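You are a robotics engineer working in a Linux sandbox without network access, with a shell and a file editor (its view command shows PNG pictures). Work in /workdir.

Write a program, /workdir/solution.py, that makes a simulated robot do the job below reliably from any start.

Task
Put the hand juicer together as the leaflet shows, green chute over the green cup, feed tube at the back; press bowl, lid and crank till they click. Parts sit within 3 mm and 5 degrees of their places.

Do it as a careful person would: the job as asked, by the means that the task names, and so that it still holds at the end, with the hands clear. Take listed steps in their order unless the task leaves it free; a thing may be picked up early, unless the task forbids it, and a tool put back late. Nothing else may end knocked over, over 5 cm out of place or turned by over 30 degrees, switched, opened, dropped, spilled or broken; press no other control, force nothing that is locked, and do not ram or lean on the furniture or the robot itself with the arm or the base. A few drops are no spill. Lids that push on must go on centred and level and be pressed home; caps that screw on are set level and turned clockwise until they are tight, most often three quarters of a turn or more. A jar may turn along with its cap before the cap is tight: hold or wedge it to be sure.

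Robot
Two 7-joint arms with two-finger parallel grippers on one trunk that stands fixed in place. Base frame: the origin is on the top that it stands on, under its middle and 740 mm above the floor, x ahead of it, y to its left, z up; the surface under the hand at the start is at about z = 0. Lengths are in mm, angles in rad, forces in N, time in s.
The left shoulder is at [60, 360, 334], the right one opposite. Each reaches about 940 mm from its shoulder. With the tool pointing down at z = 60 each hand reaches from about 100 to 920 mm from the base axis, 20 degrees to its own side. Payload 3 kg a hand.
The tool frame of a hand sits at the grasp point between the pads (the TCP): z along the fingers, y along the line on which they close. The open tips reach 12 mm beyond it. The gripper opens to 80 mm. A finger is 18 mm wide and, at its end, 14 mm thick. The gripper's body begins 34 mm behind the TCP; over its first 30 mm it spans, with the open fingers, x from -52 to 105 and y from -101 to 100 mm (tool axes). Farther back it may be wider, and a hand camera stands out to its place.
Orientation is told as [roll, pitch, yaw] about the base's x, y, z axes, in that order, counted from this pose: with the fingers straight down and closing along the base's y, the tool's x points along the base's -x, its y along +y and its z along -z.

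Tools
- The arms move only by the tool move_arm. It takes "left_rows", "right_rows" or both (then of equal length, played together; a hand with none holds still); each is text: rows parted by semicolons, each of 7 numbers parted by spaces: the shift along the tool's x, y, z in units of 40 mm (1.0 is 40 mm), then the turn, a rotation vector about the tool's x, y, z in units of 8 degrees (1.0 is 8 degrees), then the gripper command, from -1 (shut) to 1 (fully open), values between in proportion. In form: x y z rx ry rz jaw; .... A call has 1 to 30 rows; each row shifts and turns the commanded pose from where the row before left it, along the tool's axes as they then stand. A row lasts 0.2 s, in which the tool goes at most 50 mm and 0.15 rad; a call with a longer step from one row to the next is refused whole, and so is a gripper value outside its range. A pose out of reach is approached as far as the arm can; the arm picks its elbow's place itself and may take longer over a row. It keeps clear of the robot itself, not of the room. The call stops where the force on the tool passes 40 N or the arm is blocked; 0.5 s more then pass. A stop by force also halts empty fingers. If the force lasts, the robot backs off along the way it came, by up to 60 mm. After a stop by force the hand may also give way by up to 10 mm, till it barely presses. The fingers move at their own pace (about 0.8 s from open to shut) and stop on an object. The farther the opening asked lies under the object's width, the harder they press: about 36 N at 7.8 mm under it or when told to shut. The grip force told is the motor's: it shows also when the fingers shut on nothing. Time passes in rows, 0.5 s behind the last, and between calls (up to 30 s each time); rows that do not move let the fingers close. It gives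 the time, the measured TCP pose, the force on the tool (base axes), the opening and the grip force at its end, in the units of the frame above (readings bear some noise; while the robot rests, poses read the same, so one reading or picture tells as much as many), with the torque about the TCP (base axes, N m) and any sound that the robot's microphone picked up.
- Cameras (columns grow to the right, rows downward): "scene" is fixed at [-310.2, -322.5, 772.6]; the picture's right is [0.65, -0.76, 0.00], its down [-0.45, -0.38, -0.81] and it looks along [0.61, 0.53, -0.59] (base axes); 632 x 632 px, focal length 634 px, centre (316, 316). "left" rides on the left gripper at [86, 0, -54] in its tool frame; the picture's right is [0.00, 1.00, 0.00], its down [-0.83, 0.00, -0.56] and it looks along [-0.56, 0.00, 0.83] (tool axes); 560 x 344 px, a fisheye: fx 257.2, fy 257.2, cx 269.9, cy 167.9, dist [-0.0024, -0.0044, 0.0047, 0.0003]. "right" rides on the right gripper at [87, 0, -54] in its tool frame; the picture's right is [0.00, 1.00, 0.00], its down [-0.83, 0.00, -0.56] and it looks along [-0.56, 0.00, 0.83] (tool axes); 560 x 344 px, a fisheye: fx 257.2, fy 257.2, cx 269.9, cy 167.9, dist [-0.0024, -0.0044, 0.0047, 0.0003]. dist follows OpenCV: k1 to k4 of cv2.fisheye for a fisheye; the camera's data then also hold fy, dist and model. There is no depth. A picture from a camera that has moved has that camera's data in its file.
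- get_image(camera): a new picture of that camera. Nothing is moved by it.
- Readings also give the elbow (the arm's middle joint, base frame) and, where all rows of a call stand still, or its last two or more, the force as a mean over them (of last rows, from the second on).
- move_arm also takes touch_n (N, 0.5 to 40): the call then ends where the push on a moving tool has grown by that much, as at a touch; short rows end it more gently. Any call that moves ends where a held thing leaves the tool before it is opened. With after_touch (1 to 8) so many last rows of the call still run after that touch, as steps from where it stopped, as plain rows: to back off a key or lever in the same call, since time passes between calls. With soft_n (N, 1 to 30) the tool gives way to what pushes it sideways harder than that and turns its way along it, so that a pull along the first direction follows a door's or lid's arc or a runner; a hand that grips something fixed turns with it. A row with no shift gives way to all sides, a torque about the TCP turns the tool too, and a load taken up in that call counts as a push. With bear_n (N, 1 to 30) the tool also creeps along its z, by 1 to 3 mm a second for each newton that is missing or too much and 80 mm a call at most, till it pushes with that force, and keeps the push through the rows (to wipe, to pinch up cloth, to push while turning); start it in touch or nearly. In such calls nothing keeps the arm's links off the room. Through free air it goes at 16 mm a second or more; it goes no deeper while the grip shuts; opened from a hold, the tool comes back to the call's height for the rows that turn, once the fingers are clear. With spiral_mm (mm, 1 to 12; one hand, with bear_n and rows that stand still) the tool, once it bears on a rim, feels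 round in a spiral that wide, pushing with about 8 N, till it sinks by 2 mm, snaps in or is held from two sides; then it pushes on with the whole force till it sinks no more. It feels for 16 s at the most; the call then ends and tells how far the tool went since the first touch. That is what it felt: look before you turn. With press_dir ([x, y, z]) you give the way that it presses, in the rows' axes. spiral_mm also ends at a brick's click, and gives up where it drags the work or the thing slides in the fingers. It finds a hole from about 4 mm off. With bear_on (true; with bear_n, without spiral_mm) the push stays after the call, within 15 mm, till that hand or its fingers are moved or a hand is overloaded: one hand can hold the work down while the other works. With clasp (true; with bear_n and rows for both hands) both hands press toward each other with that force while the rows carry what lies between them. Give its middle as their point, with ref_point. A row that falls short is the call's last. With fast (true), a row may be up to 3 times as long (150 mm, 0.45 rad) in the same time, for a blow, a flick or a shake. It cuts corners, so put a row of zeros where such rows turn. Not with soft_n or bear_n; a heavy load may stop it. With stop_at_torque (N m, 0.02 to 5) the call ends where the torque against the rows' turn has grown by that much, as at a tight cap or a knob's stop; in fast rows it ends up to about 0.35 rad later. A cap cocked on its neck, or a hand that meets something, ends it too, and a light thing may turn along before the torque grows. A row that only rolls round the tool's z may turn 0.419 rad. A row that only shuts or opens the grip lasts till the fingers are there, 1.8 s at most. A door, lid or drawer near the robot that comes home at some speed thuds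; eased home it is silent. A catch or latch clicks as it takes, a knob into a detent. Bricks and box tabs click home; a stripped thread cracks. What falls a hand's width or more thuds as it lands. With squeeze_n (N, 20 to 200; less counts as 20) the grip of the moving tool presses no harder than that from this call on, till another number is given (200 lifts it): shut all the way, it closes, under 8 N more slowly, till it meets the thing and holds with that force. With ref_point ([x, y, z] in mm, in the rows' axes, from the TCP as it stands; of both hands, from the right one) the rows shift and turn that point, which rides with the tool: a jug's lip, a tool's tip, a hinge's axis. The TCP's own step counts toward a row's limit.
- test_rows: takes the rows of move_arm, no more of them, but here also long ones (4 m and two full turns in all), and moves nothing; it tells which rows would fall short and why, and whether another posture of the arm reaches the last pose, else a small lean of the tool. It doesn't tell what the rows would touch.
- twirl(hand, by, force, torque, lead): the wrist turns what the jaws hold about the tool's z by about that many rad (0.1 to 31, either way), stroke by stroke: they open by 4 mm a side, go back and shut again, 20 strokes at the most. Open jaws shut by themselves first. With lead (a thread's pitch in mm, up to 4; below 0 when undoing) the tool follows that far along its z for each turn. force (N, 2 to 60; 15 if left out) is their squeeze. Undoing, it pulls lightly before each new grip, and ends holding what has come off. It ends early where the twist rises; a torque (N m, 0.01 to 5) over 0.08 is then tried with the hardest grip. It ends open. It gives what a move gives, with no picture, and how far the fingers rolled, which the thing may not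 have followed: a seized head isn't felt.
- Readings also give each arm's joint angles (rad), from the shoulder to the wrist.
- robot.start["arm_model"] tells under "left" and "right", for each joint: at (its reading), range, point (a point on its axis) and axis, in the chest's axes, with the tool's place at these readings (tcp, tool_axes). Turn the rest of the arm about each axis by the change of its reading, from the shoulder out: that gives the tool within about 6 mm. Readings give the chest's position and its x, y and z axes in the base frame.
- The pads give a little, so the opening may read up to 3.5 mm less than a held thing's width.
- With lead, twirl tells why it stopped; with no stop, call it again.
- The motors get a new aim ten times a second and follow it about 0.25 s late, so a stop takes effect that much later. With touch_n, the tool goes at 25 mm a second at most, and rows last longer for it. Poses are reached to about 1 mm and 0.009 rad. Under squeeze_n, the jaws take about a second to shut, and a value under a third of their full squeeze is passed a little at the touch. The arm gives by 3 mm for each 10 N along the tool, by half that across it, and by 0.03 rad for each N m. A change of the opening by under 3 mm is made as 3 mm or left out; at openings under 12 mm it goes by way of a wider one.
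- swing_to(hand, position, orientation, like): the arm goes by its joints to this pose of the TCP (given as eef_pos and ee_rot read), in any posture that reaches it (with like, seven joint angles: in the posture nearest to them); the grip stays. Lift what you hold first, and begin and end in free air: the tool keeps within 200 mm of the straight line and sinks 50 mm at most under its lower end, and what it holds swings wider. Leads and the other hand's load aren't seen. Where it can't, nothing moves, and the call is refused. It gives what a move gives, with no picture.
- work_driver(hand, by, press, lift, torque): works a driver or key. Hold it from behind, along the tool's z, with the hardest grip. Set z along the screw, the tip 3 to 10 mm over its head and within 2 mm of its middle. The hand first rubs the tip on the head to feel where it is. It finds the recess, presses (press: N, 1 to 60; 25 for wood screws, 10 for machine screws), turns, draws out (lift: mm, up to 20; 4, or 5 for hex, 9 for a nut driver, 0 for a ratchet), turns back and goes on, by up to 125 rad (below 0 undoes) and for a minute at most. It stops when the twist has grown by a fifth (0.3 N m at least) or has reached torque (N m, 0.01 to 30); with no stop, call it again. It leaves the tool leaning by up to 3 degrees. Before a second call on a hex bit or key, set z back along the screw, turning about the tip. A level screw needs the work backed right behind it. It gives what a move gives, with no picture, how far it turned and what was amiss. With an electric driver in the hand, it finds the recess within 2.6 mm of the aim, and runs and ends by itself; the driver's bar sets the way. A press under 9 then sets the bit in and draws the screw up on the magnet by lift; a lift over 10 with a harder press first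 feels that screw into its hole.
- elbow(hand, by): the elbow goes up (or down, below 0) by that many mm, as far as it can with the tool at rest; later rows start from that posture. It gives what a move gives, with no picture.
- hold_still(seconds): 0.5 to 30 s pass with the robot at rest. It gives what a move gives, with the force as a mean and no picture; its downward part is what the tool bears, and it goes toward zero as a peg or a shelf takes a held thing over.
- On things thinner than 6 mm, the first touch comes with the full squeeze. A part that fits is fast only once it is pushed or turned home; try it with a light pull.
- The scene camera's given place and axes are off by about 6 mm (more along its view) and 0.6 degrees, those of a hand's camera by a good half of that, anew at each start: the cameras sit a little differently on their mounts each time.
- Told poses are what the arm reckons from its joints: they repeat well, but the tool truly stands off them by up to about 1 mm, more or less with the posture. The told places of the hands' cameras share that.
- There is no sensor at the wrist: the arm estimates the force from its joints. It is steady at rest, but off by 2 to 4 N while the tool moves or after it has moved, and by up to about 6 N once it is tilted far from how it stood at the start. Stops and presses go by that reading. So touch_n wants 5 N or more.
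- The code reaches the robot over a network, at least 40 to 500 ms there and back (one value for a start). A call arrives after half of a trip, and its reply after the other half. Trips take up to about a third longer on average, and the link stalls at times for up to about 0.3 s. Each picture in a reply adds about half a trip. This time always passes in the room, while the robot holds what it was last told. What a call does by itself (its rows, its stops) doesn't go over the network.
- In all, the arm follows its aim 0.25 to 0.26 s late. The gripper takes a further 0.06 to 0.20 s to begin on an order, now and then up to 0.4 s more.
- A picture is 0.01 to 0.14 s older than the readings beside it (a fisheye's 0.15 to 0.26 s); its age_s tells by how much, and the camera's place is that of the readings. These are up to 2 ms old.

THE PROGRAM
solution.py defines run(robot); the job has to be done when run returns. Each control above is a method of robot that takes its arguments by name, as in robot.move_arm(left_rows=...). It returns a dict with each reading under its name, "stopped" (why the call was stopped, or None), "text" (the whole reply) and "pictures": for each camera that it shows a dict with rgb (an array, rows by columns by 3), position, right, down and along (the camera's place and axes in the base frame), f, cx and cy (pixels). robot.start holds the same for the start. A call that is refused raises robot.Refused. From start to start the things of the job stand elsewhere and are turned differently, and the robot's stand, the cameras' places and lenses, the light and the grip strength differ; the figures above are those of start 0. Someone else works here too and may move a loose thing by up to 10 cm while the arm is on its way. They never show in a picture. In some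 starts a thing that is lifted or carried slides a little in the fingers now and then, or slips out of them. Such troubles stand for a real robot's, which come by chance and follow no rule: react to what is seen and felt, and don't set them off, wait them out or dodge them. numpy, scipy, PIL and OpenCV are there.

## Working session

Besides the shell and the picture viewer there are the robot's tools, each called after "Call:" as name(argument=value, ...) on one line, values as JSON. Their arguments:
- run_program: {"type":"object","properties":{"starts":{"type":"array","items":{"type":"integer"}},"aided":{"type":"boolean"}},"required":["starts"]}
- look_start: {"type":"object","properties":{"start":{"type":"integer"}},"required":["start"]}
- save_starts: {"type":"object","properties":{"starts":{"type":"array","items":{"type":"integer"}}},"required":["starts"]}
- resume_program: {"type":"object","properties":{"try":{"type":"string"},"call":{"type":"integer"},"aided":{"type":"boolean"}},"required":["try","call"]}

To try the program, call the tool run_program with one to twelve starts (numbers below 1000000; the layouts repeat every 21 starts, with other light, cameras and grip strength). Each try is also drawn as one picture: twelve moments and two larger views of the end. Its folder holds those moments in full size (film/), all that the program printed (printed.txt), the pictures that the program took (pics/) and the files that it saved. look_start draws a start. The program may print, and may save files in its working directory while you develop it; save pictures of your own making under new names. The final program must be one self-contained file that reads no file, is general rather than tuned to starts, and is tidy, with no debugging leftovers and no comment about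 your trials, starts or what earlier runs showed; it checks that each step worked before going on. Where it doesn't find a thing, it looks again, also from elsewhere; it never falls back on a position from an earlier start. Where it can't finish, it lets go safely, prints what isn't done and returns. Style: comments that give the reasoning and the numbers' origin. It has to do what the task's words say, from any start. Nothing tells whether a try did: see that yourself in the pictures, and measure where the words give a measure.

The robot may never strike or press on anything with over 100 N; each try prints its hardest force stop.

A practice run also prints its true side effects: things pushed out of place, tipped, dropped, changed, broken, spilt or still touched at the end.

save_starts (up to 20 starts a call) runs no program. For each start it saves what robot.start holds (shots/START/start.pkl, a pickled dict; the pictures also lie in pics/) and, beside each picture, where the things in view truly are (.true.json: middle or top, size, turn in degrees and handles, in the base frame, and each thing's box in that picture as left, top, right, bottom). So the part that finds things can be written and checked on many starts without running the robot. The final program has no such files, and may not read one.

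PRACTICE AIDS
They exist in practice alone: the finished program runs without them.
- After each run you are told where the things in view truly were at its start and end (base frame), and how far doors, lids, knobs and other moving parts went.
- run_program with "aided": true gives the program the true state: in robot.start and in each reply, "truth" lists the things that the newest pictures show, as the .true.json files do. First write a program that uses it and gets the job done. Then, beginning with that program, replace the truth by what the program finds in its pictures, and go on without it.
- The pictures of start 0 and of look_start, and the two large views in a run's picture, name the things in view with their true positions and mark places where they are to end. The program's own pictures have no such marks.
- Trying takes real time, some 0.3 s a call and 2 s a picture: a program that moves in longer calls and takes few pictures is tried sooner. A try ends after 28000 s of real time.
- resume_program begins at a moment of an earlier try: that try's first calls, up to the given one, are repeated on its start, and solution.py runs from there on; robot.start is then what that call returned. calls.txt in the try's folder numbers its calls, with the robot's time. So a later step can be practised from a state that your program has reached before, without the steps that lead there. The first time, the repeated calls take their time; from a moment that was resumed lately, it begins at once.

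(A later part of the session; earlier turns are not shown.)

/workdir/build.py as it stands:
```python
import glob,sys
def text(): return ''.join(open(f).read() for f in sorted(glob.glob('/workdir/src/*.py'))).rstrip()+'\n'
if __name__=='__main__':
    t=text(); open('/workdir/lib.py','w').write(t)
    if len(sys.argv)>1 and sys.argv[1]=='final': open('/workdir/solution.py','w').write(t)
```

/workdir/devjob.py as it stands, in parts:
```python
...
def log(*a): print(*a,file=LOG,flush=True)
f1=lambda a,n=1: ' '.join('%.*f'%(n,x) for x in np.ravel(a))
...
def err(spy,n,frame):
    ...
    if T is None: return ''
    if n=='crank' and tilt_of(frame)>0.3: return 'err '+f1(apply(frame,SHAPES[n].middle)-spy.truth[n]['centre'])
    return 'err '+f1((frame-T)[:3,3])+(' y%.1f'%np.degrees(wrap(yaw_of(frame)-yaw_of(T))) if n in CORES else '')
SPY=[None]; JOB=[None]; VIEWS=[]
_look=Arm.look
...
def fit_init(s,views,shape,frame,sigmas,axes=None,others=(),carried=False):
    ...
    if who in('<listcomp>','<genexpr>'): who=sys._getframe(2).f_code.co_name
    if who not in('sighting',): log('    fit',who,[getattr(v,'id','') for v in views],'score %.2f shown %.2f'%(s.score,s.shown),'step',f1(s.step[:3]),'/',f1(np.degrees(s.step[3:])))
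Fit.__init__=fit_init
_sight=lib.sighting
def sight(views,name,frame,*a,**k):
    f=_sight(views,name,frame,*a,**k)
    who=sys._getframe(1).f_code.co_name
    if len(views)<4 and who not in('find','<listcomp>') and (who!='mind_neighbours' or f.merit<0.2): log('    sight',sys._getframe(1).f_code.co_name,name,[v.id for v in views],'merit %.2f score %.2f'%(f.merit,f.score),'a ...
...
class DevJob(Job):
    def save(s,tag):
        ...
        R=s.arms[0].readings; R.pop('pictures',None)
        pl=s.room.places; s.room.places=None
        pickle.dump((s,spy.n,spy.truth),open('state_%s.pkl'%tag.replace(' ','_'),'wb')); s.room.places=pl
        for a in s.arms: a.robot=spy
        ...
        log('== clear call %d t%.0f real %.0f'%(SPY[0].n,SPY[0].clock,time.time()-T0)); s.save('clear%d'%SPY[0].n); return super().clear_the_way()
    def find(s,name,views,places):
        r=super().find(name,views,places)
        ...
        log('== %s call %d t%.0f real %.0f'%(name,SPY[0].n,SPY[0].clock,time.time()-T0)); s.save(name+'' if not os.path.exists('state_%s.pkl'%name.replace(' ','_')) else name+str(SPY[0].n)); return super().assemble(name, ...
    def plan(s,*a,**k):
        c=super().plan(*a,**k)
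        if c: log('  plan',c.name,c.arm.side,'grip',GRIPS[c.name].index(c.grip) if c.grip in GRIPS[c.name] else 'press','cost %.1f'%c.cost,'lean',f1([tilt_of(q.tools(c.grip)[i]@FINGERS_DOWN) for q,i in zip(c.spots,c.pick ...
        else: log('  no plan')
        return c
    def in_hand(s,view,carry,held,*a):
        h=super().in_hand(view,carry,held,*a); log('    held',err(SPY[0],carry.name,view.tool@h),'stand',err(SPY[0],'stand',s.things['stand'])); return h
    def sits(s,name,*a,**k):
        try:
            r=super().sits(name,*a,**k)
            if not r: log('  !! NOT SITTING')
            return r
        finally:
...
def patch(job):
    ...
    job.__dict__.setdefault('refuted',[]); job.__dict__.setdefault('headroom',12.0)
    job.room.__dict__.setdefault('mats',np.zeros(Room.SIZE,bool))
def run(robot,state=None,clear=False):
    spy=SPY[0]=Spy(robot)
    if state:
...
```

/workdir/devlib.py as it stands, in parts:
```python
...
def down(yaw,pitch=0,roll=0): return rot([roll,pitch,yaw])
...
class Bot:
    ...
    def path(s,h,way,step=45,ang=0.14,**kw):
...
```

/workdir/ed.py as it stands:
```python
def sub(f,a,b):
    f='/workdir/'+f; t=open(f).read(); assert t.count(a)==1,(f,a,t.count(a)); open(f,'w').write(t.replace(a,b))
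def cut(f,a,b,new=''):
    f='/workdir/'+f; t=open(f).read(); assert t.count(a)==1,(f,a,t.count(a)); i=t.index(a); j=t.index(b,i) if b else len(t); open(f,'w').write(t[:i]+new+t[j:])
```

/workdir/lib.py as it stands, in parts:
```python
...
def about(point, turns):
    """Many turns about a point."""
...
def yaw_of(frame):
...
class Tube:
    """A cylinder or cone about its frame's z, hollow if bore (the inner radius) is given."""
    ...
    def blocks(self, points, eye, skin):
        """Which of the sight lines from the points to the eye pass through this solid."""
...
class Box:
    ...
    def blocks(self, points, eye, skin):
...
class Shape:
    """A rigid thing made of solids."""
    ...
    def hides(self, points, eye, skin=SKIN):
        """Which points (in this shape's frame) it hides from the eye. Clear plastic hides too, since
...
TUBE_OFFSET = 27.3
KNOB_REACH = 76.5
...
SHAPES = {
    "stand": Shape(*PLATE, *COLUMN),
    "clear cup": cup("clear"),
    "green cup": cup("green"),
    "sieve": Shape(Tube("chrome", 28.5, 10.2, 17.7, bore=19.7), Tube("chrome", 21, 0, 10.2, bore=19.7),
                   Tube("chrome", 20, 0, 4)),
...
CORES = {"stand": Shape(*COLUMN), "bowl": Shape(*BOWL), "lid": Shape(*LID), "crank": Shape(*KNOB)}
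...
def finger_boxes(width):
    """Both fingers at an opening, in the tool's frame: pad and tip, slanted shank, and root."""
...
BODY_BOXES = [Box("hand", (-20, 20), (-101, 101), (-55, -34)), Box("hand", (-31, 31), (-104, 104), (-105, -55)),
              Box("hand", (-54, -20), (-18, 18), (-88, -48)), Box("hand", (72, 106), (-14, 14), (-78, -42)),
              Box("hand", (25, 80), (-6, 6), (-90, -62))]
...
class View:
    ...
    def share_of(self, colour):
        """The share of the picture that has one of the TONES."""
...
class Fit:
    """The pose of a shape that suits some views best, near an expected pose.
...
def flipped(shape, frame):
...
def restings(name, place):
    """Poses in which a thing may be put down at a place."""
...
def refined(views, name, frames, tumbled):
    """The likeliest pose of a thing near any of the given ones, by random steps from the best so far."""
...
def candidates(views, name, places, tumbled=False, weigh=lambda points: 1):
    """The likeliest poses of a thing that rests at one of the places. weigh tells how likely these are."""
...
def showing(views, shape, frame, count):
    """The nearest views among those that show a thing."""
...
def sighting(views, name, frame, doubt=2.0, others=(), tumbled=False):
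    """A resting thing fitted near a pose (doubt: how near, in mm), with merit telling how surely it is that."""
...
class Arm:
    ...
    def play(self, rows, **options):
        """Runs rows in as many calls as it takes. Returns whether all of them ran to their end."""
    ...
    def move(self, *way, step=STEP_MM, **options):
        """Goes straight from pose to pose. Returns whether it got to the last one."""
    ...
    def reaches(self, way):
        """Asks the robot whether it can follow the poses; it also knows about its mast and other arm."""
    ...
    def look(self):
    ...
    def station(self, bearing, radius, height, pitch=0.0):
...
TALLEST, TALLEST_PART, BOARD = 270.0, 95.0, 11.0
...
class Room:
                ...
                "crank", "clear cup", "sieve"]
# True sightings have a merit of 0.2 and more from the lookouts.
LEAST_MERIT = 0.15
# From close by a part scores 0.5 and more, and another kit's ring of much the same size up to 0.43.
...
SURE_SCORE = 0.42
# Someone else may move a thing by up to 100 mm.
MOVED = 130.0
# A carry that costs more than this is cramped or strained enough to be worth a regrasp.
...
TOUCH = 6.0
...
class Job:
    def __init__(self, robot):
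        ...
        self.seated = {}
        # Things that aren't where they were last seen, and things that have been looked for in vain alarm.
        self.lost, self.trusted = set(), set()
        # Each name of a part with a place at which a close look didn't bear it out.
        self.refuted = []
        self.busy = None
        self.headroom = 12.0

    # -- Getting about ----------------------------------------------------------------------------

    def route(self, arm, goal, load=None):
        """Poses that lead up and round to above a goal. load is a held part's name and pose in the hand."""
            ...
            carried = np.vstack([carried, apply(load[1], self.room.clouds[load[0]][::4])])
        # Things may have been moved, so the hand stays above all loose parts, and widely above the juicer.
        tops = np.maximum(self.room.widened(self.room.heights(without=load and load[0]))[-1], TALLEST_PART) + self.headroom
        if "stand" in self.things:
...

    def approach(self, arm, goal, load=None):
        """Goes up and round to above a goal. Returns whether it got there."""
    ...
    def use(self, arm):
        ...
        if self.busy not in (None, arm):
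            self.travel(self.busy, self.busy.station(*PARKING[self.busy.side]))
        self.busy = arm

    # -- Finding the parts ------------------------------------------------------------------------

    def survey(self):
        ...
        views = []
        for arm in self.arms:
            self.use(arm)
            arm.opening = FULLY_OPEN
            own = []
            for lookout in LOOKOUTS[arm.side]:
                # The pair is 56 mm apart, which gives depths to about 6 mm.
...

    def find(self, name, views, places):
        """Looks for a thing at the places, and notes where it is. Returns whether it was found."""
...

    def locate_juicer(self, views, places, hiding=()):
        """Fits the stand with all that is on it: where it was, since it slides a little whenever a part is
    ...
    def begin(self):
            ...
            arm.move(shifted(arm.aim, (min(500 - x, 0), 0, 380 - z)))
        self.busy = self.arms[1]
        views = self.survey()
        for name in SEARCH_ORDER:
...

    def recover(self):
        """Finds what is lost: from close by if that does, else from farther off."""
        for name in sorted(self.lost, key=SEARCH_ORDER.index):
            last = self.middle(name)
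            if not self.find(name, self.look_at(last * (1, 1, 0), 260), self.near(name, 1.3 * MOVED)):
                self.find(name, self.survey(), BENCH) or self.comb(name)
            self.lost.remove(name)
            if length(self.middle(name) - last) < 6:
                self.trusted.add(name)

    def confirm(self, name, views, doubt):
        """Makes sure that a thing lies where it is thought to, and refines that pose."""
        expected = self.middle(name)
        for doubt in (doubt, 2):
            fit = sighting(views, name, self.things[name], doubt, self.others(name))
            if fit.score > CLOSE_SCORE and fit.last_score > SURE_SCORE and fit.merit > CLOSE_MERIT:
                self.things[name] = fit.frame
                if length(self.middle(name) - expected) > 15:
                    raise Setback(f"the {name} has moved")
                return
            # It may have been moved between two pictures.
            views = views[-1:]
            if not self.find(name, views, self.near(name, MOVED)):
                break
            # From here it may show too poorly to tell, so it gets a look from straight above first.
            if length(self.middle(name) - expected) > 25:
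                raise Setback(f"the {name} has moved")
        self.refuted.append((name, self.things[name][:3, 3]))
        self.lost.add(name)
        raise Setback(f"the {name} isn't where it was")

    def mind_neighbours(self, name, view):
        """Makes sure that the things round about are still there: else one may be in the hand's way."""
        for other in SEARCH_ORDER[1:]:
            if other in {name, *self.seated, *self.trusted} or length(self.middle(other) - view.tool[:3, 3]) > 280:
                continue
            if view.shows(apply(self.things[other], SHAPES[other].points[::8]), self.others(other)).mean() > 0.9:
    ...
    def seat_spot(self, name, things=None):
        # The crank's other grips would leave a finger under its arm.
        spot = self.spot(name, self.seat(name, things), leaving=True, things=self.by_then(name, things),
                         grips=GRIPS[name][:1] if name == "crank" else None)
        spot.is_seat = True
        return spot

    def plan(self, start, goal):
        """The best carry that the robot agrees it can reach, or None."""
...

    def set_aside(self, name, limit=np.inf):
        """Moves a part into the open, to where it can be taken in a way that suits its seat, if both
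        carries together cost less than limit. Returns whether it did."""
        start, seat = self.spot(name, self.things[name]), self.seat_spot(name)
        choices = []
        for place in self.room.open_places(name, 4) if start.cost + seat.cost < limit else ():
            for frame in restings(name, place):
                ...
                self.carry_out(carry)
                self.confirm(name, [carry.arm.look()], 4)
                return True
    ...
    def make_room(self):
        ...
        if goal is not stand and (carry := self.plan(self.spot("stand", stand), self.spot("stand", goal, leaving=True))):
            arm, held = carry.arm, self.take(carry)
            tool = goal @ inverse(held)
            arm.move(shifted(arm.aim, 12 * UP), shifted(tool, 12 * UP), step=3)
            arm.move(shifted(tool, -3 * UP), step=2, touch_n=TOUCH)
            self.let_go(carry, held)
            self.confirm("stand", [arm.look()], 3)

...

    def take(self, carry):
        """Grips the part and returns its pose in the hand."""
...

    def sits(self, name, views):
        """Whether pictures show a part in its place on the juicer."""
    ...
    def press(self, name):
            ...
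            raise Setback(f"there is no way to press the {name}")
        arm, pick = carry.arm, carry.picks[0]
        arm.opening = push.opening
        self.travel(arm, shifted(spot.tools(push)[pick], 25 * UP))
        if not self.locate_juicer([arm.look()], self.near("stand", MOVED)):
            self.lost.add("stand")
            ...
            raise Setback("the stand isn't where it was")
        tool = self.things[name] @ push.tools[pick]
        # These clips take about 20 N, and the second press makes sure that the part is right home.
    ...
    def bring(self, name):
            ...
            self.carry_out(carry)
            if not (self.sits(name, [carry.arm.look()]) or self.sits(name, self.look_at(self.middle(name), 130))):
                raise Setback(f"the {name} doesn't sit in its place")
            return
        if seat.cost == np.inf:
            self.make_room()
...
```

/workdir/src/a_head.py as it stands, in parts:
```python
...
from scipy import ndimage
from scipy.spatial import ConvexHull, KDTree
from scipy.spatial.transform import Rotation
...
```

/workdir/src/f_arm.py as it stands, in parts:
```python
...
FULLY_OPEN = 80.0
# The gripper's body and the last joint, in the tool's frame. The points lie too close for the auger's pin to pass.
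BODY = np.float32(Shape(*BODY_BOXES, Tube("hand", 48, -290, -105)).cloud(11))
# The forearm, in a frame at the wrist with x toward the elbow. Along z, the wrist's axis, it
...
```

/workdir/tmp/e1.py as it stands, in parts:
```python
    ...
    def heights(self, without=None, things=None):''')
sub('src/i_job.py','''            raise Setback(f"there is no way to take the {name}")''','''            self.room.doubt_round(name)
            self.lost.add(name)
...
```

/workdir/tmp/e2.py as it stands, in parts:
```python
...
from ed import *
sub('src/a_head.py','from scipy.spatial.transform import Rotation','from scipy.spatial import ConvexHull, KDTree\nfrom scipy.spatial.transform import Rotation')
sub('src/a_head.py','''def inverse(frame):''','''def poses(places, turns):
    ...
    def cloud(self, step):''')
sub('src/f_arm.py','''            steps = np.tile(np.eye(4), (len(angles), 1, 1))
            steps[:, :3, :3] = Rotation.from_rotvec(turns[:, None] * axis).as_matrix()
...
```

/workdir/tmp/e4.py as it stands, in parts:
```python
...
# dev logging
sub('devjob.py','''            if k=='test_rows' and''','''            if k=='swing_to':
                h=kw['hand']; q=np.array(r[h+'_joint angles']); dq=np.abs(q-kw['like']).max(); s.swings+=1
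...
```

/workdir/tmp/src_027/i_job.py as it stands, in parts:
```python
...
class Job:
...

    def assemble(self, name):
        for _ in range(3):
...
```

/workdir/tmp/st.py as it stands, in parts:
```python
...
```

```bash
cd /workdir; cp tmp/wrapper.py solution.py; cat > src/h_plan.py <<'E'
# ---------------------------------------------------------------------------------------------
# Grasps

FINGERTIPS = 12.0
# The fingers clear a part by half of this on each side as they come and go.
PLAY = 16.0
# The hand looks at a part from these heights above its grasp.
HIGH_LOOK, LOW_LOOK = 90.0, 40.0
# When a part is passed from hand to hand, they come and go this far along their fingers.
STANDOFF = 110.0
# A part that leans by more than this has fallen over.
FALLEN = 0.6
# What passing a part on is worth in awkwardness: as much as a hand that leans by 65 degrees.
RELAY = 2.0


@cache
def finger_points(opening):
    return Shape(*finger_boxes(opening)).cloud(4)


class Grip:
    """A way to hold a part: across width, at a point of its frame that may lie wall mm beside the given one.

    reach is how far the fingertips go past that point. yaws and pitches turn the tool within the part's
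    frame, after the turn of roll about its x. gap is how far above its seat the part may be let go, and
    cost what speaks against this grip where another would do."""

    def __init__(self, width, point, reach=9.0, wall=0.0, gap=2.0, cost=0.0, roll=0.0,
                 yaws=spread(0, 2 * np.pi, 0.262)[1:], pitches=(0, 0.3, -0.3, 0.55, -0.55, 0.8, -0.8, 1.05, -1.05)):
        self.width, self.gap, self.cost, self.roll = width, gap, cost, roll
        self.opening = min(width + PLAY, FULLY_OPEN)
        # The wide parts are thin-walled or of rubber, and get the lightest grip; the others get all of it.
        self.squeeze = 20 if width > 40 else 200
        families = [(pitch, side) for pitch in pitches for side in {wall, -wall}]
        # Where little room is left under the point, a leaning tool meets it with its pads' lowest corner.
        spots = [(-6 * np.clip(2 * np.tan(pitch), -1, 1) * (0 <= reach < 5), 0, FINGERTIPS - reach) for pitch, _ in families]
        # In the tool's frame: the gripped point, with z along the gripped cylinder and y across the jaws.
        self.pivots = [pose(spot) @ inverse(tool_at((0, 0, 0), 0, pitch)) for (pitch, _), spot in zip(families, spots)]
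        self.tools = np.array([[pose(point, (roll, 0, 0)) @ yawed(yaw) @ pose((0, side, 0)) @ inverse(pivot)
                                for yaw in yaws] for (_, side), pivot in zip(families, self.pivots)])

    def holds(self, width):
        """Whether the jaws have the part at this opening. The pads give by up to 3.5 mm."""
        return max(self.width - 5, 1) < width < self.width + 2.5


ACROSS, ALONG = (0, np.pi), (np.pi / 2, -np.pi / 2)
# Held by its very rim, a cup leaves the hand more room above the column.
CUP_GRIPS = [Grip(53.5, (0, 0, 44)), Grip(53.8, (0, 0, 48), reach=3.7, cost=1)]
GRIPS = {
    "stand": [Grip(22, (0, 0, 91), reach=6)],
    "clear cup": CUP_GRIPS,
    "green cup": CUP_GRIPS,
    "sieve": [Grip(57, (0, 0, 13.5), reach=3.7)],
    # The fingertips would come down on the column, or on the strainer's rim, before these two are home.
    "ring": [Grip(47, (0, 0, 1.9), reach=3.7, gap=9.5)],
    "washer": [Grip(27.5, (0, 0, 2.2), reach=3.7, gap=8)],
    # These two are too wide for the jaws and are pinched by their walls.
    "bowl": [Grip(3.3, (0, 0, 38), wall=40.5)],
    "cage": [Grip(3.3, (0, 0, 48), reach=3.7, wall=36)],
    "strainer": [Grip(57.5, (0, 0, 58), reach=3.7)],
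    "auger": [Grip(12, (0, 0, 70), reach=7)],
    "lid": [Grip(37, (0, TUBE_OFFSET, 46))],
    "pusher": [Grip(36, (0, 0, 24.5), reach=3.7)],
    # By its knob, with the hub out to the side, where the hand's camera sees it best.
    "crank": [Grip(22, (KNOB_REACH, 0, 49), reach=6.5, yaws=ALONG, pitches=spread(-0.6, 0.6, 0.15))],
}


def from_below(width, point, **options):
    return Grip(width, point, pitches=spread(1.05, 2 * np.pi - 1.05, 0.262), **options)


def by_faces(width, point, reach):
    return Grip(width, point, reach, roll=np.pi / 2, yaws=ACROSS, pitches=spread(0, 2 * np.pi, 0.175)[1:])


# A fallen part is taken from above however it lies, in a way that leaves room for the other hand's grip.
FALLEN_GRIPS = {
    "clear cup": [from_below(50, (0, 0, 12))],
    "green cup": [from_below(50, (0, 0, 12))],
    "sieve": [from_below(42, (0, 0, 4), reach=3.7)],
    "bowl": [from_below(26, (58, 0, 7), yaws=ACROSS), by_faces(46.3, (0, 0, 23.2), reach=-26)],
    "cage": [from_below(3.3, (0, 0, 4), reach=3.7, wall=36), by_faces(52, (0, 0, 26), reach=-24)],
    "strainer": [from_below(52, (0, 0, 12))],
    "auger": [from_below(38.5, (0, 0, 26))],
    "lid": [from_below(3.3, (0, 0, 7), wall=44.1), by_faces(31.9, (0, 0, 16), reach=-30)],
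    "pusher": [from_below(28.8, (0, 0, 6))],
    "crank": [by_faces(5.2, (28, 0, 26.6), reach=6.5), from_below(14.6, (0, 0, 10), reach=5.5, yaws=ALONG, cost=0.5)],
}
# Presses are planned like grasps: the fingertips come down on the bowl's rim, on the lid to both sides
# of its middle, and, shut, on the crank's hub.
PRESSES = {name: Grip(opening - PLAY, (0, 0, top + 3), reach=0, pitches=(0, 0.3, -0.3))
           for name, opening, top in (("bowl", 72, 46.3), ("lid", 50, 31.9), ("crank", 0, 30.9))}


def above_table(tools, opening):
    """Tool poses raised, by 5 mm at the most, till the fingertips clear the table."""
    lowest = apply(tools, lattice((-9, 9), np.array([-1, 1]) * (opening / 2 + 14), [FINGERTIPS]))[..., 2].min(-1)
    return shifted(tools, np.clip(1.2 - lowest, 0, 5)[..., None] * UP)


def kinship(tools, other):
    """From 1 for tool poses that are like another down to 0 for those some 60 mm to its side or 0.8 rad off."""
    turns = length(rotvec((inverse(other) @ tools).reshape(-1, 4, 4))).reshape(tools.shape[:-2])
    return np.exp(-length((tools - other)[..., :3, 3] / (40, 40, 200)) ** 2 - (turns / 0.5) ** 2)


def effort(room, maps, arm, tools, opening, meeting=False):
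    """How awkward it is for an arm to come down to each of many poses or, at a meeting of the hands, to
    come in from its own side."""
    flat, own_side = tools.reshape(-1, 4, 4), np.sign(arm.kinematics.shoulder[1])
    lean = tilt_of(flat @ FINGERS_DOWN)
    if meeting:
        inward = -own_side * flat[:, 1, 2]
        costs, starts = np.where((inward > 0.5) & (lean < 1.9), 1 - inward, np.inf), drawn_back(flat, STANDOFF)
    else:
        # The right arm waits ahead of its own foot, where the left one can't come close.
        near_other = np.maximum(-60 - flat[:, 1, 3], 0) / 100 * (arm.side == "left")
        # A camera that looks out level can't judge how far off things are.
        low_camera = 8 * np.maximum(np.arccos(-flat[:, 2, :3] @ unit(np.array([-0.56, 0, 0.83]))) - 1.15, 0)
        costs = np.where(lean < 1.5, lean * (0.6 + lean) + near_other + low_camera, np.inf)
        starts = shifted(flat, HIGH_LOOK * UP)
    usable = np.flatnonzero(np.isfinite(costs))
    for stage in (starts, flat):
        if not len(usable):
            return costs.reshape(tools.shape[:-2])
        angles, strain = arm.kinematics.solve(stage[usable])
        costs[usable] += strain / 2
        usable, angles = usable[np.isfinite(strain)], angles[np.isfinite(strain)]
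    hulls = arm.kinematics.hull(angles)
    costs[usable] += room.crowding(maps, apply(flat[usable], finger_points(opening)), hulls)
    if meeting:
        # Each forearm has to stay on its own side as well.
        costs[usable[(own_side * (hulls[:, len(BODY):, 1] - flat[usable, None, 1, 3]) < 20).any(1)]] = np.inf
    # Each further mishap at a pose counts for less, or a few of them would bar all that is near it.
    costs += 3 * np.sqrt(sum(kinship(flat, snag) ** 2 for snag in arm.snags))
    return costs.reshape(tools.shape[:-2])


class Spot:
    """A pose of a part, and how awkward each grasp is there for each arm: to take the part or, with
    leaving, to let it go. things stands in for the room's, if they will lie elsewhere by then."""

    def __init__(self, room, arms, name, frame, leaving=False, grips=None, things=None):
        self.room, self.name, self.frame, self.leaving = room, name, frame, leaving
        self.is_seat = self.is_held = False
        self.fallen_grips = FALLEN_GRIPS.get(name, []) if tilt_of(frame) > FALLEN else []
        heights, cloud = room.heights(name, things), apply(frame, room.clouds[name])
        self.maps = room.widened(heights if leaving else np.maximum(heights, room.tops(cloud)))
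        # How high above its place the part has to start, to be clear of what it goes onto or into.
        self.entry = room.depth(self.maps[1], cloud)
        self.costs = {(arm, grip): grip.cost / 2 + effort(room, self.maps, arm, self.tools(grip), grip.opening)
                      for arm in arms for grip in grips or GRIPS[name] + self.fallen_grips}

    @property
    def cost(self):
        return min(costs.min() for costs in self.costs.values())

    def tools(self, grip):
        return shifted(above_table(self.frame @ grip.tools, grip.opening), self.leaving * grip.gap * UP)

    def holds(self, count):
        """The least awkward grasps with each arm and grip."""
        return [Hold(self, arm, grip, pick) for (arm, grip), costs in self.costs.items()
                for pick in sorted(map(tuple, np.argwhere(np.isfinite(costs))), key=costs.__getitem__)[:count]]


class Hold:
    """One grasp of a part at a spot. pick is its family and its yaw among the grip's tool poses."""

    def __init__(self, spot, arm, grip, pick):
        self.spot, self.arm, self.grip, self.pick = spot, arm, grip, pick
        self.name, self.cost = spot.name, spot.costs[arm, grip][pick]
        # The tool's pose in the part's frame, and the gripped point's in the tool's.
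        self.local, self.pivot = grip.tools[pick], grip.pivots[pick[0]]

    @property
    def tool(self):
        return self.spot.tools(self.grip)[self.pick]

    def strike(self):
        """Rules this grasp out, and puts its like off."""
        costs = self.spot.costs[self.arm, self.grip]
        costs += 0.7 * kinship(self.spot.tools(self.grip), self.tool)
        costs[self.pick] = np.inf

    def taken(self):
        """The spot as it is once the part is in the hand: only this grasp is left."""
        spot = copy.copy(self.spot)
        costs = np.full(self.grip.tools.shape[:2], np.inf)
        costs[self.pick] = 0
        spot.costs, spot.is_held = {(self.arm, self.grip): costs}, True
        return spot

    def brushes(self, other):
        """Whether this hand, coming or going along its open fingers, would brush the part or a hand that holds it."""
        ends = np.array([self.local, drawn_back(self.local, STANDOFF)])
        fingers, solids = finger_points(self.grip.opening), finger_boxes(other.grip.width) + BODY_SOLIDS
        for points, margin in ((fingers, 3.5), (BODY, 10)):
            lines = apply(inverse(other.local) @ ends, points)
            if any(solid.blocks(*lines, -margin).any() for solid in solids):
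                return True
        return SHAPES[self.name].hides(*apply(ends, np.vstack([fingers, BODY])), -1).any()


@cache
def offers(arm):
    """Unstrained tool poses over the middle of the bench, in which an arm may hold a part out to the other."""
    random = np.random.default_rng(0)
    tools = poses(random.uniform((280, -80, 260), (450, 120, 420), (12000, 3)), Rotation.random(12000, 0).as_rotvec())
    tools = tools[(tools[:, 1, 2] * np.sign(arm.kinematics.shoulder[1]) < -0.5) & (tools[:, 2, 2] < 0.3)]
    return tools[arm.kinematics.solve(tools)[1] < 2.5]


class Carry:
    """The best way to get a part from one spot to another: its first and last holds. A round part may be
    turned on its way. A fallen part may be passed on in mid air: then offer is the first hand's pose
    there, and passed the hold that the other takes."""

    def __init__(self, start, goal, busy_arm=None):
        self.cost, self.passed = np.inf, None
        for arm, grip in (key for key in start.costs if key in goal.costs):
            # A change of arms takes time, so it has to be worth something.
            totals = start.costs[arm, grip][:, :, None] + goal.costs[arm, grip][:, None] + 0.4 * (arm is not busy_arm)
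            if start.name in CORES or grip.roll:
                totals = np.where(np.eye(totals.shape[1], dtype=bool), totals, np.inf)
            if totals.min() < self.cost:
                family, first, last = np.unravel_index(totals.argmin(), totals.shape)
                self.first, self.last = Hold(start, arm, grip, (family, first)), Hold(goal, arm, grip, (family, last))
                self.cost = totals.min()
        if start.fallen_grips and not (goal.fallen_grips or start.is_held):
            for first, passed, last in itertools.islice(self.relays(start, goal), 60):
                if self.meet(first, passed):
                    self.first, self.passed, self.last, self.cost = first, passed, last, first.cost + last.cost + RELAY
                    break

    def relays(self, start, goal):
        """The holds with which two hands can have the part at once, the best first, so long as they beat one hand."""
        pairs = [(first, last) for first in start.holds(6) for last in goal.holds(50)
                 if first.grip in start.fallen_grips and first.arm is not last.arm
                 and first.cost + last.cost + RELAY < self.cost]
        tried = set()
        for first, last in sorted(pairs, key=lambda pair: pair[0].cost + pair[1].cost):
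            family, yaw = last.pick
            for yaw in [yaw] if goal.name in CORES else range(0, last.grip.tools.shape[1], 2):
                if (key := (first, last.grip, family, yaw)) not in tried and len(tried) < 1500:
                    tried.add(key)
                    passed = Hold(goal, last.arm, last.grip, (family, yaw))
                    if not (passed.brushes(first) or first.brushes(passed)):
                        yield first, passed, last

    def meet(self, first, passed):
        """Looks for an offer that suits both arms. Returns whether there is one."""
        tools, spot = offers(first.arm), first.spot
        costs = effort(spot.room, spot.maps, passed.arm, tools @ inverse(first.local) @ passed.local, FULLY_OPEN, True)
        tools, costs = tools[costs < 2.5], costs[costs < 2.5]
        costs += effort(spot.room, spot.maps, first.arm, tools, FULLY_OPEN, True)
        if (costs < 4).any():
            self.offer = tools[costs.argmin()]
        return (costs < 4).any()


E
python3 - <<'E'
from ed import *
sub('src/f_arm.py','''BODY = np.float32(Shape(*BODY_BOXES, Tube("hand", 48, -290, -105)).cloud(11))''','''BODY_SOLIDS = [*BODY_BOXES, Tube("hand", 48, -290, -105)]
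BODY = np.float32(Shape(*BODY_SOLIDS).cloud(11))''')
sub('src/f_arm.py','''# The gripper's body and the last joint, in the tool's frame. The points lie too close for the auger's pin to pass.''','''# The gripper's body and the last joint, in the tool's frame. Their points lie too close for the auger's pin to pass.''')
sub('src/a_head.py','import ConvexHull, KDTree','import ConvexHull')
E
```

```text
(no output)
```

```bash
cd /workdir; cat > tmp/e3.py <<'E'
import sys; sys.path.insert(0,'/workdir')
from ed import *
F='src/i_job.py'
sub(F,'''        self.refuted = []
        self.busy = None
''','''        self.refuted = []
        # Parts that may lie in any way: the crank, and what has fallen or been knocked.
        self.tumbled = {"crank"}
        # The arm at work, the hold in which it has a part, and that part's pose in the hand.
        self.busy = self.hold = self.held = None
''')
sub(F,'''# Things that aren't where they were last seen, and things that have been looked for in vain alarm.''','''# Things that aren't where they were last seen, and things that were after all.''')
cut(F,'    def route(self','        # Things may have been moved, so','''    def route(self, arm, goal):
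        """Poses that lead up and round to above a goal."""
        carried, load = finger_points(arm.opening), self.load(arm)
        if load:
            carried = np.vstack([carried, apply(self.held, self.room.clouds[load][::4])])
''')
sub(F,'without=load and load[0]','without=load')
sub(F,'''    def route(self''','''    def load(self, arm):
        """The name of the part that an arm holds, if any."""
        return self.hold.name if self.hold and self.hold.arm is arm else None

    def route(self''')
cut(F,'    def approach(self','    # -- Finding the parts','''    def approach(self, arm, goal):
        """Goes up and round to above a goal. Returns whether it got there."""
        for index, stage in enumerate(self.route(arm, goal)):
            (arm.swing if index else arm.move)(stage)
            if arm.readings["stopped"] or length((arm.tool - stage)[:3, 3]) > 20:
                return False
        return True

    def travel(self, arm, goal):
        """Goes to a goal or, with a part in the hand, to above it."""
        if self.approach(arm, goal) and (self.load(arm) or arm.move(goal)):
            return
        trouble = arm.readings["stopped"] or ""
        if "left the tool" in trouble:
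            raise Setback(f"the {self.load(arm)} has slipped out")
        # Whatever stopped the arm isn't on the map, so later ways lead higher.
        self.headroom += 30 * bool(trouble)
        arm.snags.append(goal)
        raise Setback(f"the {arm.side} arm didn't get to {np.round(goal[:3, 3])}")

    def park(self, arm):
        if length((arm.tool - (station := arm.station(*PARKING[arm.side])))[:3, 3]) > 20:
            self.travel(arm, station)

    def use(self, arm):
        """Parks the other arm, so that this one has the bench to itself."""
        self.park(self.arms[1 - self.arms.index(arm)])
        self.busy = arm

''')
cut(F,'    def find(self','    def locate_juicer','''    def find(self, name, views, places, least=LEAST_MERIT):
        """Looks for a thing at the places, and notes where it is. Returns whether it was found."""
        if name == "stand" and name in self.things:
            return self.locate_juicer(views, places)
        shape, tumbled, cells = SHAPES[name], name in self.tumbled, self.room.cells(places)
        if tumbled and name in self.things:
            # It may have come to lie on top of something.
            tops = self.room.heights(without=name)[cells]
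            places = np.vstack([places, (places + tops[:, None] * UP)[(tops > 0) & (tops < TALLEST_PART)]])
        else:
            places = places[~self.room.footprint(self.things.keys() - {name, *self.lost}, 6)[cells]]
        some = views[::2] if len(views) > 8 else views
        frames = candidates(some, name, places, tumbled, self.room.homeliness)
        if tumbled and name in TURNABLE:
            frames += [flipped(shape, frame) for frame in frames[:3]]
        if name in self.things:
            frames += [self.things[name], refined(some, name, self.things[name][None], tumbled)]
        fits = [sighting(nearest, name, frame, others=self.others(name), tumbled=tumbled)
                for frame in frames if (nearest := showing(views, shape, frame, 6))]
        for fit in fits:
            fit.merit *= 0.5 ** sum(other == name and length(place - fit.frame[:3, 3]) < 25 for other, place in self.refuted)
        fits = [fit for fit in fits if fit.merit > least]
        if fits:
            self.things[name] = max(fits, key=lambda fit: fit.merit * self.room.homeliness(fit.frame[:3, 3])).frame
        return bool(fits)

''')
sub(F,'''# True sightings have''','''# These look much the same upside down.
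TURNABLE = ("clear cup", "green cup", "sieve", "cage", "strainer", "pusher")
# True sightings have''')
sub(F,'''        self.busy = self.arms[1]
''','')
cut(F,'    def recover(self','    def mind_neighbours','''    def recover(self):
        """Finds what is lost: from close by if that does, else from farther off."""
        for name in sorted(self.lost, key=SEARCH_ORDER.index):
            last = self.middle(name)
            views = self.look_at(last * (1, 1, 0), 260)
            if not self.find(name, views, self.near(name, ROLLED if name in self.tumbled else 1.3 * MOVED), SURE_MERIT):
                if name != "stand":
                    self.tumbled.add(name)
                self.find(name, views + self.survey(), BENCH) or self.comb(name)
            self.lost.remove(name)
            if length(self.middle(name) - last) < 6:
                self.trusted.add(name)

    def confirm(self, name, views, doubt):
        """Makes sure that a thing lies where it is thought to, and refines that pose."""
        expected, tumbled = self.middle(name), name in self.tumbled
        for doubt in (doubt, 2):
            fit = sighting(views, name, self.things[name], doubt, self.others(name), tumbled)
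            if tumbled and name in TURNABLE:
                other = sighting(views, name, flipped(SHAPES[name], fit.frame), doubt, self.others(name), tumbled)
                fit = other if other.merit > fit.merit + 0.02 else fit
            if fit.score > CLOSE_SCORE and fit.last_score > SURE_SCORE and fit.merit > CLOSE_MERIT:
                self.things[name] = fit.frame
                return
            # It may have been moved between two pictures.
            views = views[-1:]
            if not self.find(name, views, self.near(name, MOVED)):
                break
            # From here it may show too poorly to tell, so it gets a look from straight above first.
            if length(self.middle(name) - expected) > 25:
                raise Setback(f"the {name} has moved")
        self.refuted.append((name, self.things[name][:3, 3]))
        self.lost.add(name)
        raise Setback(f"the {name} isn't where it was")

''')
sub(F,'''# True sightings have a merit of 0.2 and more from the lookouts.
LEAST_MERIT = 0.15''','''# True sightings have a merit of 0.2 and more from the lookouts, and of 0.3 and more from half as far.
LEAST_MERIT, SURE_MERIT = 0.15, 0.27''')
sub(F,'''# Someone else may move a thing by up to 100 mm.
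MOVED = 130.0''','''# Someone else may move a thing by up to 100 mm, and one that falls may roll twice as far.
MOVED, ROLLED = 130.0, 260.0''')
cut(F,'        # The crank\'s other grips would','        spot.is_seat = True','''        spot = self.spot(name, self.seat(name, things), leaving=True, things=self.by_then(name, things))
''')
cut(F,'    def plan(self','    def set_aside','''    def within_reach(self, hold):
        """Asks the robot whether an arm can get to a hold."""
        self.use(hold.arm)
        return hold.arm.reaches([*self.route(hold.arm, shifted(hold.tool, HIGH_LOOK * UP)), hold.tool])

    def plan(self, start, goal):
        """The best carry that the robot agrees it can reach, or None."""
        for _ in range(60):
            carry = Carry(start, goal, self.busy)
            if carry.cost == np.inf:
                break
            for hold in (carry.last, carry.first):
                if not (hold.spot.is_held or self.within_reach(hold)):
                    hold.strike()
                    break
            else:
                return carry
        return None

''')
sub(F,'self.confirm(name, [carry.arm.look()], 4)','self.confirm(name, [carry.last.arm.look()], 4)')
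sub(F,'''            arm, held = carry.arm, self.take(carry)
            tool = goal @ inverse(held)
''','''            self.take(carry.first)
            arm, tool = carry.first.arm, goal @ inverse(self.held)
''')
sub(F,'''            self.let_go(carry, held)
            self.confirm("stand"''','''            self.let_go()
            self.confirm("stand"''')
cut(F,'    def take(self','    def sits(self','''    def grasp(self, hold, frame):
        """Shuts the jaws on a part that has the given pose. Returns whether they have it."""
        arm = hold.arm
        arm.grip(0, squeeze_n=hold.grip.squeeze)
        if not hold.grip.holds(arm.width):
            arm.grip(hold.grip.opening)
            return False
        # The jaws have pulled the part into their middle.
        held = inverse(arm.tool) @ frame
        self.hold, self.held = hold, shifted(held, (0, -apply(held, (hold.local @ hold.pivot)[:3, 3])[1], 0))
        return True

    def take(self, hold):
        """Goes down to a part, with two looks on the way, and grips it."""
        arm, name, grip = hold.arm, hold.name, hold.grip

        def tool(height=0.0):
            return shifted(above_table(self.things[name] @ hold.local, grip.opening), height * UP)

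        arm.opening = grip.opening
        self.travel(arm, tool(HIGH_LOOK))
        views = []
        for height, lower, doubt in ((HIGH_LOOK, LOW_LOOK, 3), (LOW_LOOK, 0, 1.5)):
            views.append(arm.look())
            self.confirm(name, views, doubt)
            if height == HIGH_LOOK:
                self.mind_neighbours(name, views[0])
            if length(apply(tool(), BODY) - apply(hold.tool, BODY)).max() > 5:
                if Spot(self.room, [arm], name, self.things[name], grips=[grip]).costs[arm, grip][hold.pick] > hold.cost + 1:
                    raise Setback(f"the {name} lies otherwise than it seemed")
            arm.move(tool(height), tool(lower), touch_n=TOUCH)
            miss = (arm.tool - tool(lower))[:3, 3]
            if length(miss[:2]) > 4 or miss[2] > 2.2:
                arm.snags.append(tool())
                raise Setback(f"the hand didn't get down to the {name}")
        if not self.grasp(hold, self.things[name]):
            arm.snags.append(tool())
            raise Setback(f"the grip on the {name} failed")
        return views[-1]

    def unpeg(self, before):
        """Draws the crank off its peg on the draining board. It hangs askew there, and so it may jam and
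        take the board along. before is a view from LOW_LOOK above the grasp."""
        arm, crank = self.hold.arm, self.things["crank"]
        for share in (1, 0.5, 1.5):
            tool = crank @ about(12 * UP, [(0, share * np.arcsin(crank[2, 0]), 0)])[0] @ inverse(self.held)
            arm.move(tool, shifted(tool, LOW_LOOK * UP), step=4)
            # A board that has come along fills much more of the picture than before.
            if arm.look().share_of("blue") < 1.3 * before.share_of("blue") + 0.005:
                return
            arm.move(tool, step=4, touch_n=TOUCH)
        self.let_go()
        raise Setback("the crank sticks to its peg")

    def in_hand(self):
        """Looks how the part sits in the hand, and returns that view. The pads fix it but for sliding along them."""
        hold, shape = self.hold, SHAPES[self.hold.name]
        view = hold.arm.look()
        if not hold.grip.holds(hold.arm.width):
            raise Setback(f"the {hold.name} has slipped out")
        # The jaws drag the bowl and the lid round a little as they shut. A round part's turn can't be told.
        turns = {"bowl": (0.03, 0.05), "lid": (0.03, 0.05), "crank": (0.01, 0.05)}.get(hold.name, (0.004, 0.004))
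        firm, slid = (Fit([view], shape, self.held, sigmas, hold.pivot, carried=True)
                      for sigmas in ([0.7, 0.3, 0.6, 0.002, 0.01, turns[0]], [4, 0.3, 4, 0.002, 0.12, turns[1]]))
        self.held = slid.frame if slid.score > firm.score + 0.08 else firm.frame
        view.load = [(shape, view.tool @ self.held)]
        return view

    def hand_over(self, carry):
        """Passes the held part to the other hand."""
        giver, taker, name = carry.first.arm, carry.passed.arm, carry.first.name
        self.travel(giver, carry.offer)
        giver.move(carry.offer)
        self.in_hand()
        frame = giver.aim @ self.held
        tool, taker.opening = frame @ carry.passed.local, carry.passed.grip.opening
        taken = (self.approach(taker, drawn_back(tool, STANDOFF))
                 and taker.move(drawn_back(tool, STANDOFF), drawn_back(tool, 50), step=15)
                 and taker.move(tool, touch_n=TOUCH) and self.grasp(carry.passed, frame))
        empty, opening = (giver, carry.first.grip.opening) if taken else (taker, taker.opening)
        empty.grip(opening)
        if length((empty.tool - tool)[:3, 3]) < STANDOFF:
            empty.move(drawn_back(empty.aim, STANDOFF), step=15)
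        self.use(self.hold.arm)
        if not taken:
            taker.snags += [tool, carry.last.tool]
            raise Setback(f"the {name} didn't pass to the other hand")

    def let_go(self):
        hold, self.hold = self.hold, None
        self.things[hold.name] = hold.arm.tool @ self.held
        hold.arm.grip(hold.grip.opening)
        hold.arm.move(shifted(hold.arm.aim, 70 * UP))

    def sight_goal(self, spot):
        """Looks at the held part and at where it is to go."""
        arm = self.hold.arm
        for rise in (130, 0):
            view = self.in_hand()
            if not spot.is_seat or self.locate_juicer([view], self.near("stand", MOVED)):
                return
            arm.move(shifted(arm.aim, rise * UP))
        # Perhaps it just doesn't show from there.
        arm.snags.append(shifted(arm.aim, -130 * UP))
        self.lost.add("stand")
        raise Setback("the stand isn't where it was")

    def put(self, last):
        """Lowers the held part till it is in the given hold, and lets go once it is down."""
        arm, name, gap, spot = last.arm, last.name, last.grip.gap, last.spot
        spin = 0 if name in CORES else yaw_of(last.local @ self.held)

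        def tool(height, aside=0.0):
            goal = (self.seat(name) if spot.is_seat else spot.frame) @ yawed(spin)
            return above_table(shifted(goal @ inverse(self.held), height * UP + aside), arm.width)

        def left_to_go():
            return (arm.tool - tool(0))[2, 3]

        self.travel(arm, tool(spot.entry + 12))
        self.sight_goal(spot)
        if spot.is_seat and length((self.seat(name) - spot.frame)[:3, 3]) > 10:
            if not (onward := self.plan(self.hold.taken(), self.seat_spot(name))):
                raise Setback("the stand has moved")
            return self.put(onward.last)
        # Squashed by the jaws, the ring's bore needs a push to pass the spindle's shoulder, 14 mm above its seat.
        lowest, push = gap - 3.5, 14 if spot.is_seat and name == "ring" else TOUCH
        for tried, aside in enumerate(FEELING if spot.is_seat else FEELING[:1]):
            # The camera's errors cancel best where the part is close to its seat.
            if tried or left_to_go() > spot.entry + 35:
                arm.move(shifted(arm.aim, (spot.entry + 12 - left_to_go()) * UP) if tried else tool(spot.entry + 12))
                self.sight_goal(spot)
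            # A stop takes 0.25 s, so the stretch where the part may meet a rim is gone at 10 mm a second.
            arm.move(tool(spot.entry + 8, aside))
            if arm.move(tool(max(spot.entry - 8, lowest), aside), step=2, touch_n=push) and spot.entry - 8 > lowest:
                arm.move(tool(lowest, aside), touch_n=push)
            # A part that sticks a little short of its place time after time just lies askew in the hand.
            if left_to_go() < max(gap + 3 * (gap > 9), min(gap + 1 + 2 * tried + 8 * (not spot.is_seat), 9)):
                return self.let_go()
        arm.snags.append(tool(0))
        raise Setback(f"the {name} doesn't go down into its place")

    def put_down(self):
        """Frees the hand after a failed carry: the part goes back, or else to an open place."""
        arm, name = self.hold.arm, self.hold.name
        frames = [self.things[name], *(frame for place in self.room.open_places(name, 3) for frame in restings(name, place))]
        for frame in frames:
            arm.grip(0)
            if not self.hold.grip.holds(arm.width):
                break
            spot = self.spot(name, frame, leaving=True)
            if (spot.entry < 12 or frame is frames[0]) and (back := self.plan(self.hold.taken(), spot)):
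                with contextlib.suppress(Setback):
                    return self.put(back.last)
        else:
            arm.move(shifted(arm.aim, -arm.aim[2, 3] * UP), touch_n=TOUCH)
        self.let_go()
        self.lost.add(name)
        self.tumbled.add(name)

    def carry_out(self, carry):
        name, frame = carry.first.name, carry.first.spot.frame
        view = self.take(carry.first)
        try:
            if name == "crank" and tilt_of(frame) < FALLEN and 6 < frame[2, 3] < 30:
                self.unpeg(view)
            if carry.passed:
                self.hand_over(carry)
            self.put(carry.last)
        except Setback:
            if self.hold:
                self.put_down()
            raise

''')
sub(F,'''        arm, pick = carry.arm, carry.picks[0]
        arm.opening = push.opening
        self.travel(arm, shifted(spot.tools(push)[pick], 25 * UP))
''','''        arm = carry.first.arm
        arm.opening = push.opening
        self.travel(arm, shifted(carry.first.tool, 25 * UP))
''')
sub(F,'tool = self.things[name] @ push.tools[pick]','tool = self.things[name] @ carry.first.local')
sub(F,'''        start, seat = self.spot(name, self.things[name]), self.seat_spot(name)
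        if carry := self.plan(start, seat):
''','''        if length((self.things[name] - self.seat(name))[:3, 3]) < 8 and self.sits(name, self.look_at(self.middle(name), 130)):
            return
        start, seat = self.spot(name, self.things[name]), self.seat_spot(name)
        if carry := self.plan(start, seat):
''')
sub(F,'''            if not (self.sits(name, [carry.arm.look()]) or self.sits(name, self.look_at(self.middle(name), 130))):
                raise Setback(f"the {name} doesn't sit in its place")
            return
''','''            if self.sits(name, [carry.last.arm.look()]):
                return
            # It gets a second look, and may turn out to be cocked.
            self.tumbled.add(name)
            raise Setback(f"the {name} doesn't seem to sit in its place")
''')
sub(F,'''            self.travel(self.busy, self.busy.station(*PARKING[self.busy.side]))


def run''','''            for arm in self.arms:
                self.park(arm)


def run''')
E
python3 tmp/e3.py && python3 build.py && python3 -c "import lib" && python3 -m pyflakes lib.py 2>/dev/null
```

```text
(no output)
```

```bash
cd /workdir; python3 - <<'E'
from ed import *
F='src/i_job.py'
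sub(F,'''        # Squashed by the jaws, the ring's bore needs a push to pass the spindle's shoulder, 14 mm above its seat.
        lowest, push = gap - 3.5, 14 if spot.is_seat and name == "ring" else TOUCH
''','''        lowest, enough, push = gap - 3.5, gap + 1, TOUCH
        if spot.is_seat and name == "ring":
            # Squashed by the jaws, its bore needs a push to pass the spindle's shoulder, 14 mm above its seat.
            # Past that, it springs back and drops once it is let go.
            enough, push = 12.5, 14
''')
sub(F,'''            # A part that sticks a little short of its place time after time just lies askew in the hand.
            if left_to_go() < max(gap + 3 * (gap > 9), min(gap + 1 + 2 * tried + 8 * (not spot.is_seat), 9)):
''','''            # A part that stops a few mm short time after time, or on the bare table, just hangs askew.
            if left_to_go() < max(enough, min(enough + 2 * tried, 8) if spot.is_seat else 8):
''')
F='devjob.py'
cut(F,'    def find(s,name','    def assemble','''    def find(s,name,views,places,*a):
        t=time.time(); r=super().find(name,views,places,*a)
        if len(views)<16 or len(VIEWS)>18: log('  refind',name,[v.id for v in views][-2:],r,*([f1(s.things[name][:3,3],0),'tilt %.1f'%tilt_of(s.things[name]),err(SPY[0],name,s.things[name]),'m%.2f'%LAST[0]] if r else []),'%.0fs'%(time.time()-t))
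        LAST[0]=0
        return r
    def put(s,last):
        if DROP.get(last.name) and last.spot.is_seat:
            a=last.arm; turn,h=DROP[last.name].pop(0); log('  DROPPING',last.name)
            a.move(shifted(a.aim,h*UP)); a.move(a.aim@pose(turn=turn)); a.grip(80); a.play([[0]*6]*5); a.grip(0)
            raise Setback('dropped on purpose')
        return super().put(last)
''')
cut(F,'    def plan(s','    def sits','''    def plan(s,*a,**k):
        t=time.time(); c=super().plan(*a,**k)
        if c:
            n=c.first.name; g=GRIPS[n]+FALLEN_GRIPS.get(n,[])
            log('  plan',n,c.first.arm.side,'grip',(str(g.index(c.first.grip))+'relay'*bool(c.passed)) if c.first.grip in g else 'press','cost %.1f'%c.cost,'lean',f1([tilt_of(h.tool@FINGERS_DOWN) for h in (c.first,c.last)],2),'to',f1(c.last.spot.frame[:3,3],0))
        else: log('  no plan')
        return c
    def in_hand(s):
        v=super().in_hand(); log('    held',err(SPY[0],s.hold.name,v.tool@s.held),'stand',err(SPY[0],'stand',s.things['stand'])); return v
    def unpeg(s,before):
        log('  unpeg tilt %.3f blue %.3f'%(np.arcsin(s.things['crank'][2,0]),before.share_of('blue'))); return super().unpeg(before)
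''')
sub(F,"SPY=[None]; JOB=[None]; VIEWS=[]","SPY=[None]; JOB=[None]; VIEWS=[]; LAST=[0]; DROP={}")
sub(F,"    f=_sight(views,name,frame,*a,**k)\n","    f=_sight(views,name,frame,*a,**k); LAST[0]=max(LAST[0],f.merit)\n")
sub(F,"    if n=='crank' and tilt_of(frame)>0.3: return","    if n=='crank' or tilt_of(frame)>0.3: return")
sub(F,"    if who not in('sighting',): log","    if who not in('sighting','fit_near') or sys._getframe(2).f_code.co_name=='locate_juicer' or sys._getframe(3).f_code.co_name=='locate_juicer': log")
sub(F,"    job.room.__dict__","    job.__dict__.setdefault('tumbled',{'crank'}); job.__dict__.setdefault('hold',None)\n    job.room.__dict__")
sub(F,"def run(robot,state=None,clear=False):\n","def run(robot,state=None,clear=False,drop=None):\n    DROP.update(drop or {})\n")
sub(F,"        pl=s.room.places; s.room.places=None\n","        pl=s.room.places; s.room.places=None; s.held=None\n")
E
python3 build.py; grep -n "fit_near\|who" devjob.py | head; grep -n "^    fit" runs/027_start46/log.txt | awk '{print $2}' | sort | uniq -c
cat > tmp/t20.py <<'E'
from st import *
import time
for r,tag in (('27:55','crank'),('27:46','crank'),('27:50','crank')):
    try: job,truth=state(r,tag)
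    except Exception as e: print(r,e); continue
    for a in job.arms: a.snags=[]
    t=time.time(); st=job.spot('crank',job.things['crank']); se=job.seat_spot('crank'); t1=time.time()
    c=Carry(st,se); print(r,'tilt %.2f'%tilt_of(st.frame),st.cost,se.cost,c.cost,c.passed is not None,'%.1f %.1f'%(t1-t,time.time()-t1))
    if c.passed: print(c.first.arm.side,c.first.pick,c.passed.pick,c.offer.round(2))
E
cd tmp; python3 t20.py
```

```text
50:    who=sys._getframe(1).f_code.co_name
51:    if who in('<listcomp>','<genexpr>'): who=sys._getframe(2).f_code.co_name
52:    if who not in('sighting','fit_near') or sys._getframe(2).f_code.co_name=='locate_juicer' or sys._getframe(3).f_code.co_name=='locate_juicer': log('    fit',who,[getattr(v,'id','') for v in views],'score %.2f shown %.2f'%(s.score,s.shown),'step',f1(s.step[:3]),'/',f1(np.degrees(s.step[3:])))
57:    who=sys._getframe(1).f_code.co_name
58:    if len(views)<4 and who not in('find','<listcomp>') and (who!='mind_neighbours' or f.merit<0.2): log('    sight',sys._getframe(1).f_code.co_name,name,[v.id for v in views],'merit %.2f score %.2f'%(f.merit,f.score),'at',f1(f.frame[:3,3]),'step',f1(f.step[:3]),err(SPY[0],name,f.frame))
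    147 fit
27:55 tilt 1.57 2.0960948564270376 0.005748900957917189 4.177781193394175 True 0.6 1.0
left (np.int64(14), np.int64(1)) (np.int64(4), np.int64(0)) [[ -0.11   0.91  -0.4  393.88]
 [  0.72  -0.2   -0.66 -17.94]
 [ -0.68  -0.36  -0.64 402.02]
 [  0.     0.     0.     1.  ]]
27:46 tilt 1.62 1.1704777017979147 0.02392509038273197 3.330577574247386 True 0.4 1.0
right (np.int64(17), np.int64(0)) (np.int64(3), np.int64(0)) [[ -0.72   0.53  -0.45 442.65]
 [ -0.03   0.62   0.78 -55.88]
 [  0.7    0.58  -0.43 335.88]
 [  0.     0.     0.     1.  ]]
27:50 tilt 0.06 1.1124491475575167 0.015116695310127434 1.5281516317078947 False 0.2 0.0
```

```bash
cd /workdir; cat > solution.py <<'E'
import sys,os; sys.path.insert(0,'/workdir')
import devjob
D={76:{'strainer':[((0,0.7,0),70)],'pusher':[((0,0.9,0),70)]},71:{'green cup':[((0,0.7,0),70)],'auger':[((0,0.4,0),60)]},83:{}}
def run(robot): devjob.run(robot,drop=D.get(int(os.getcwd().split('start')[-1])))
E
```

```text
(no output)
```

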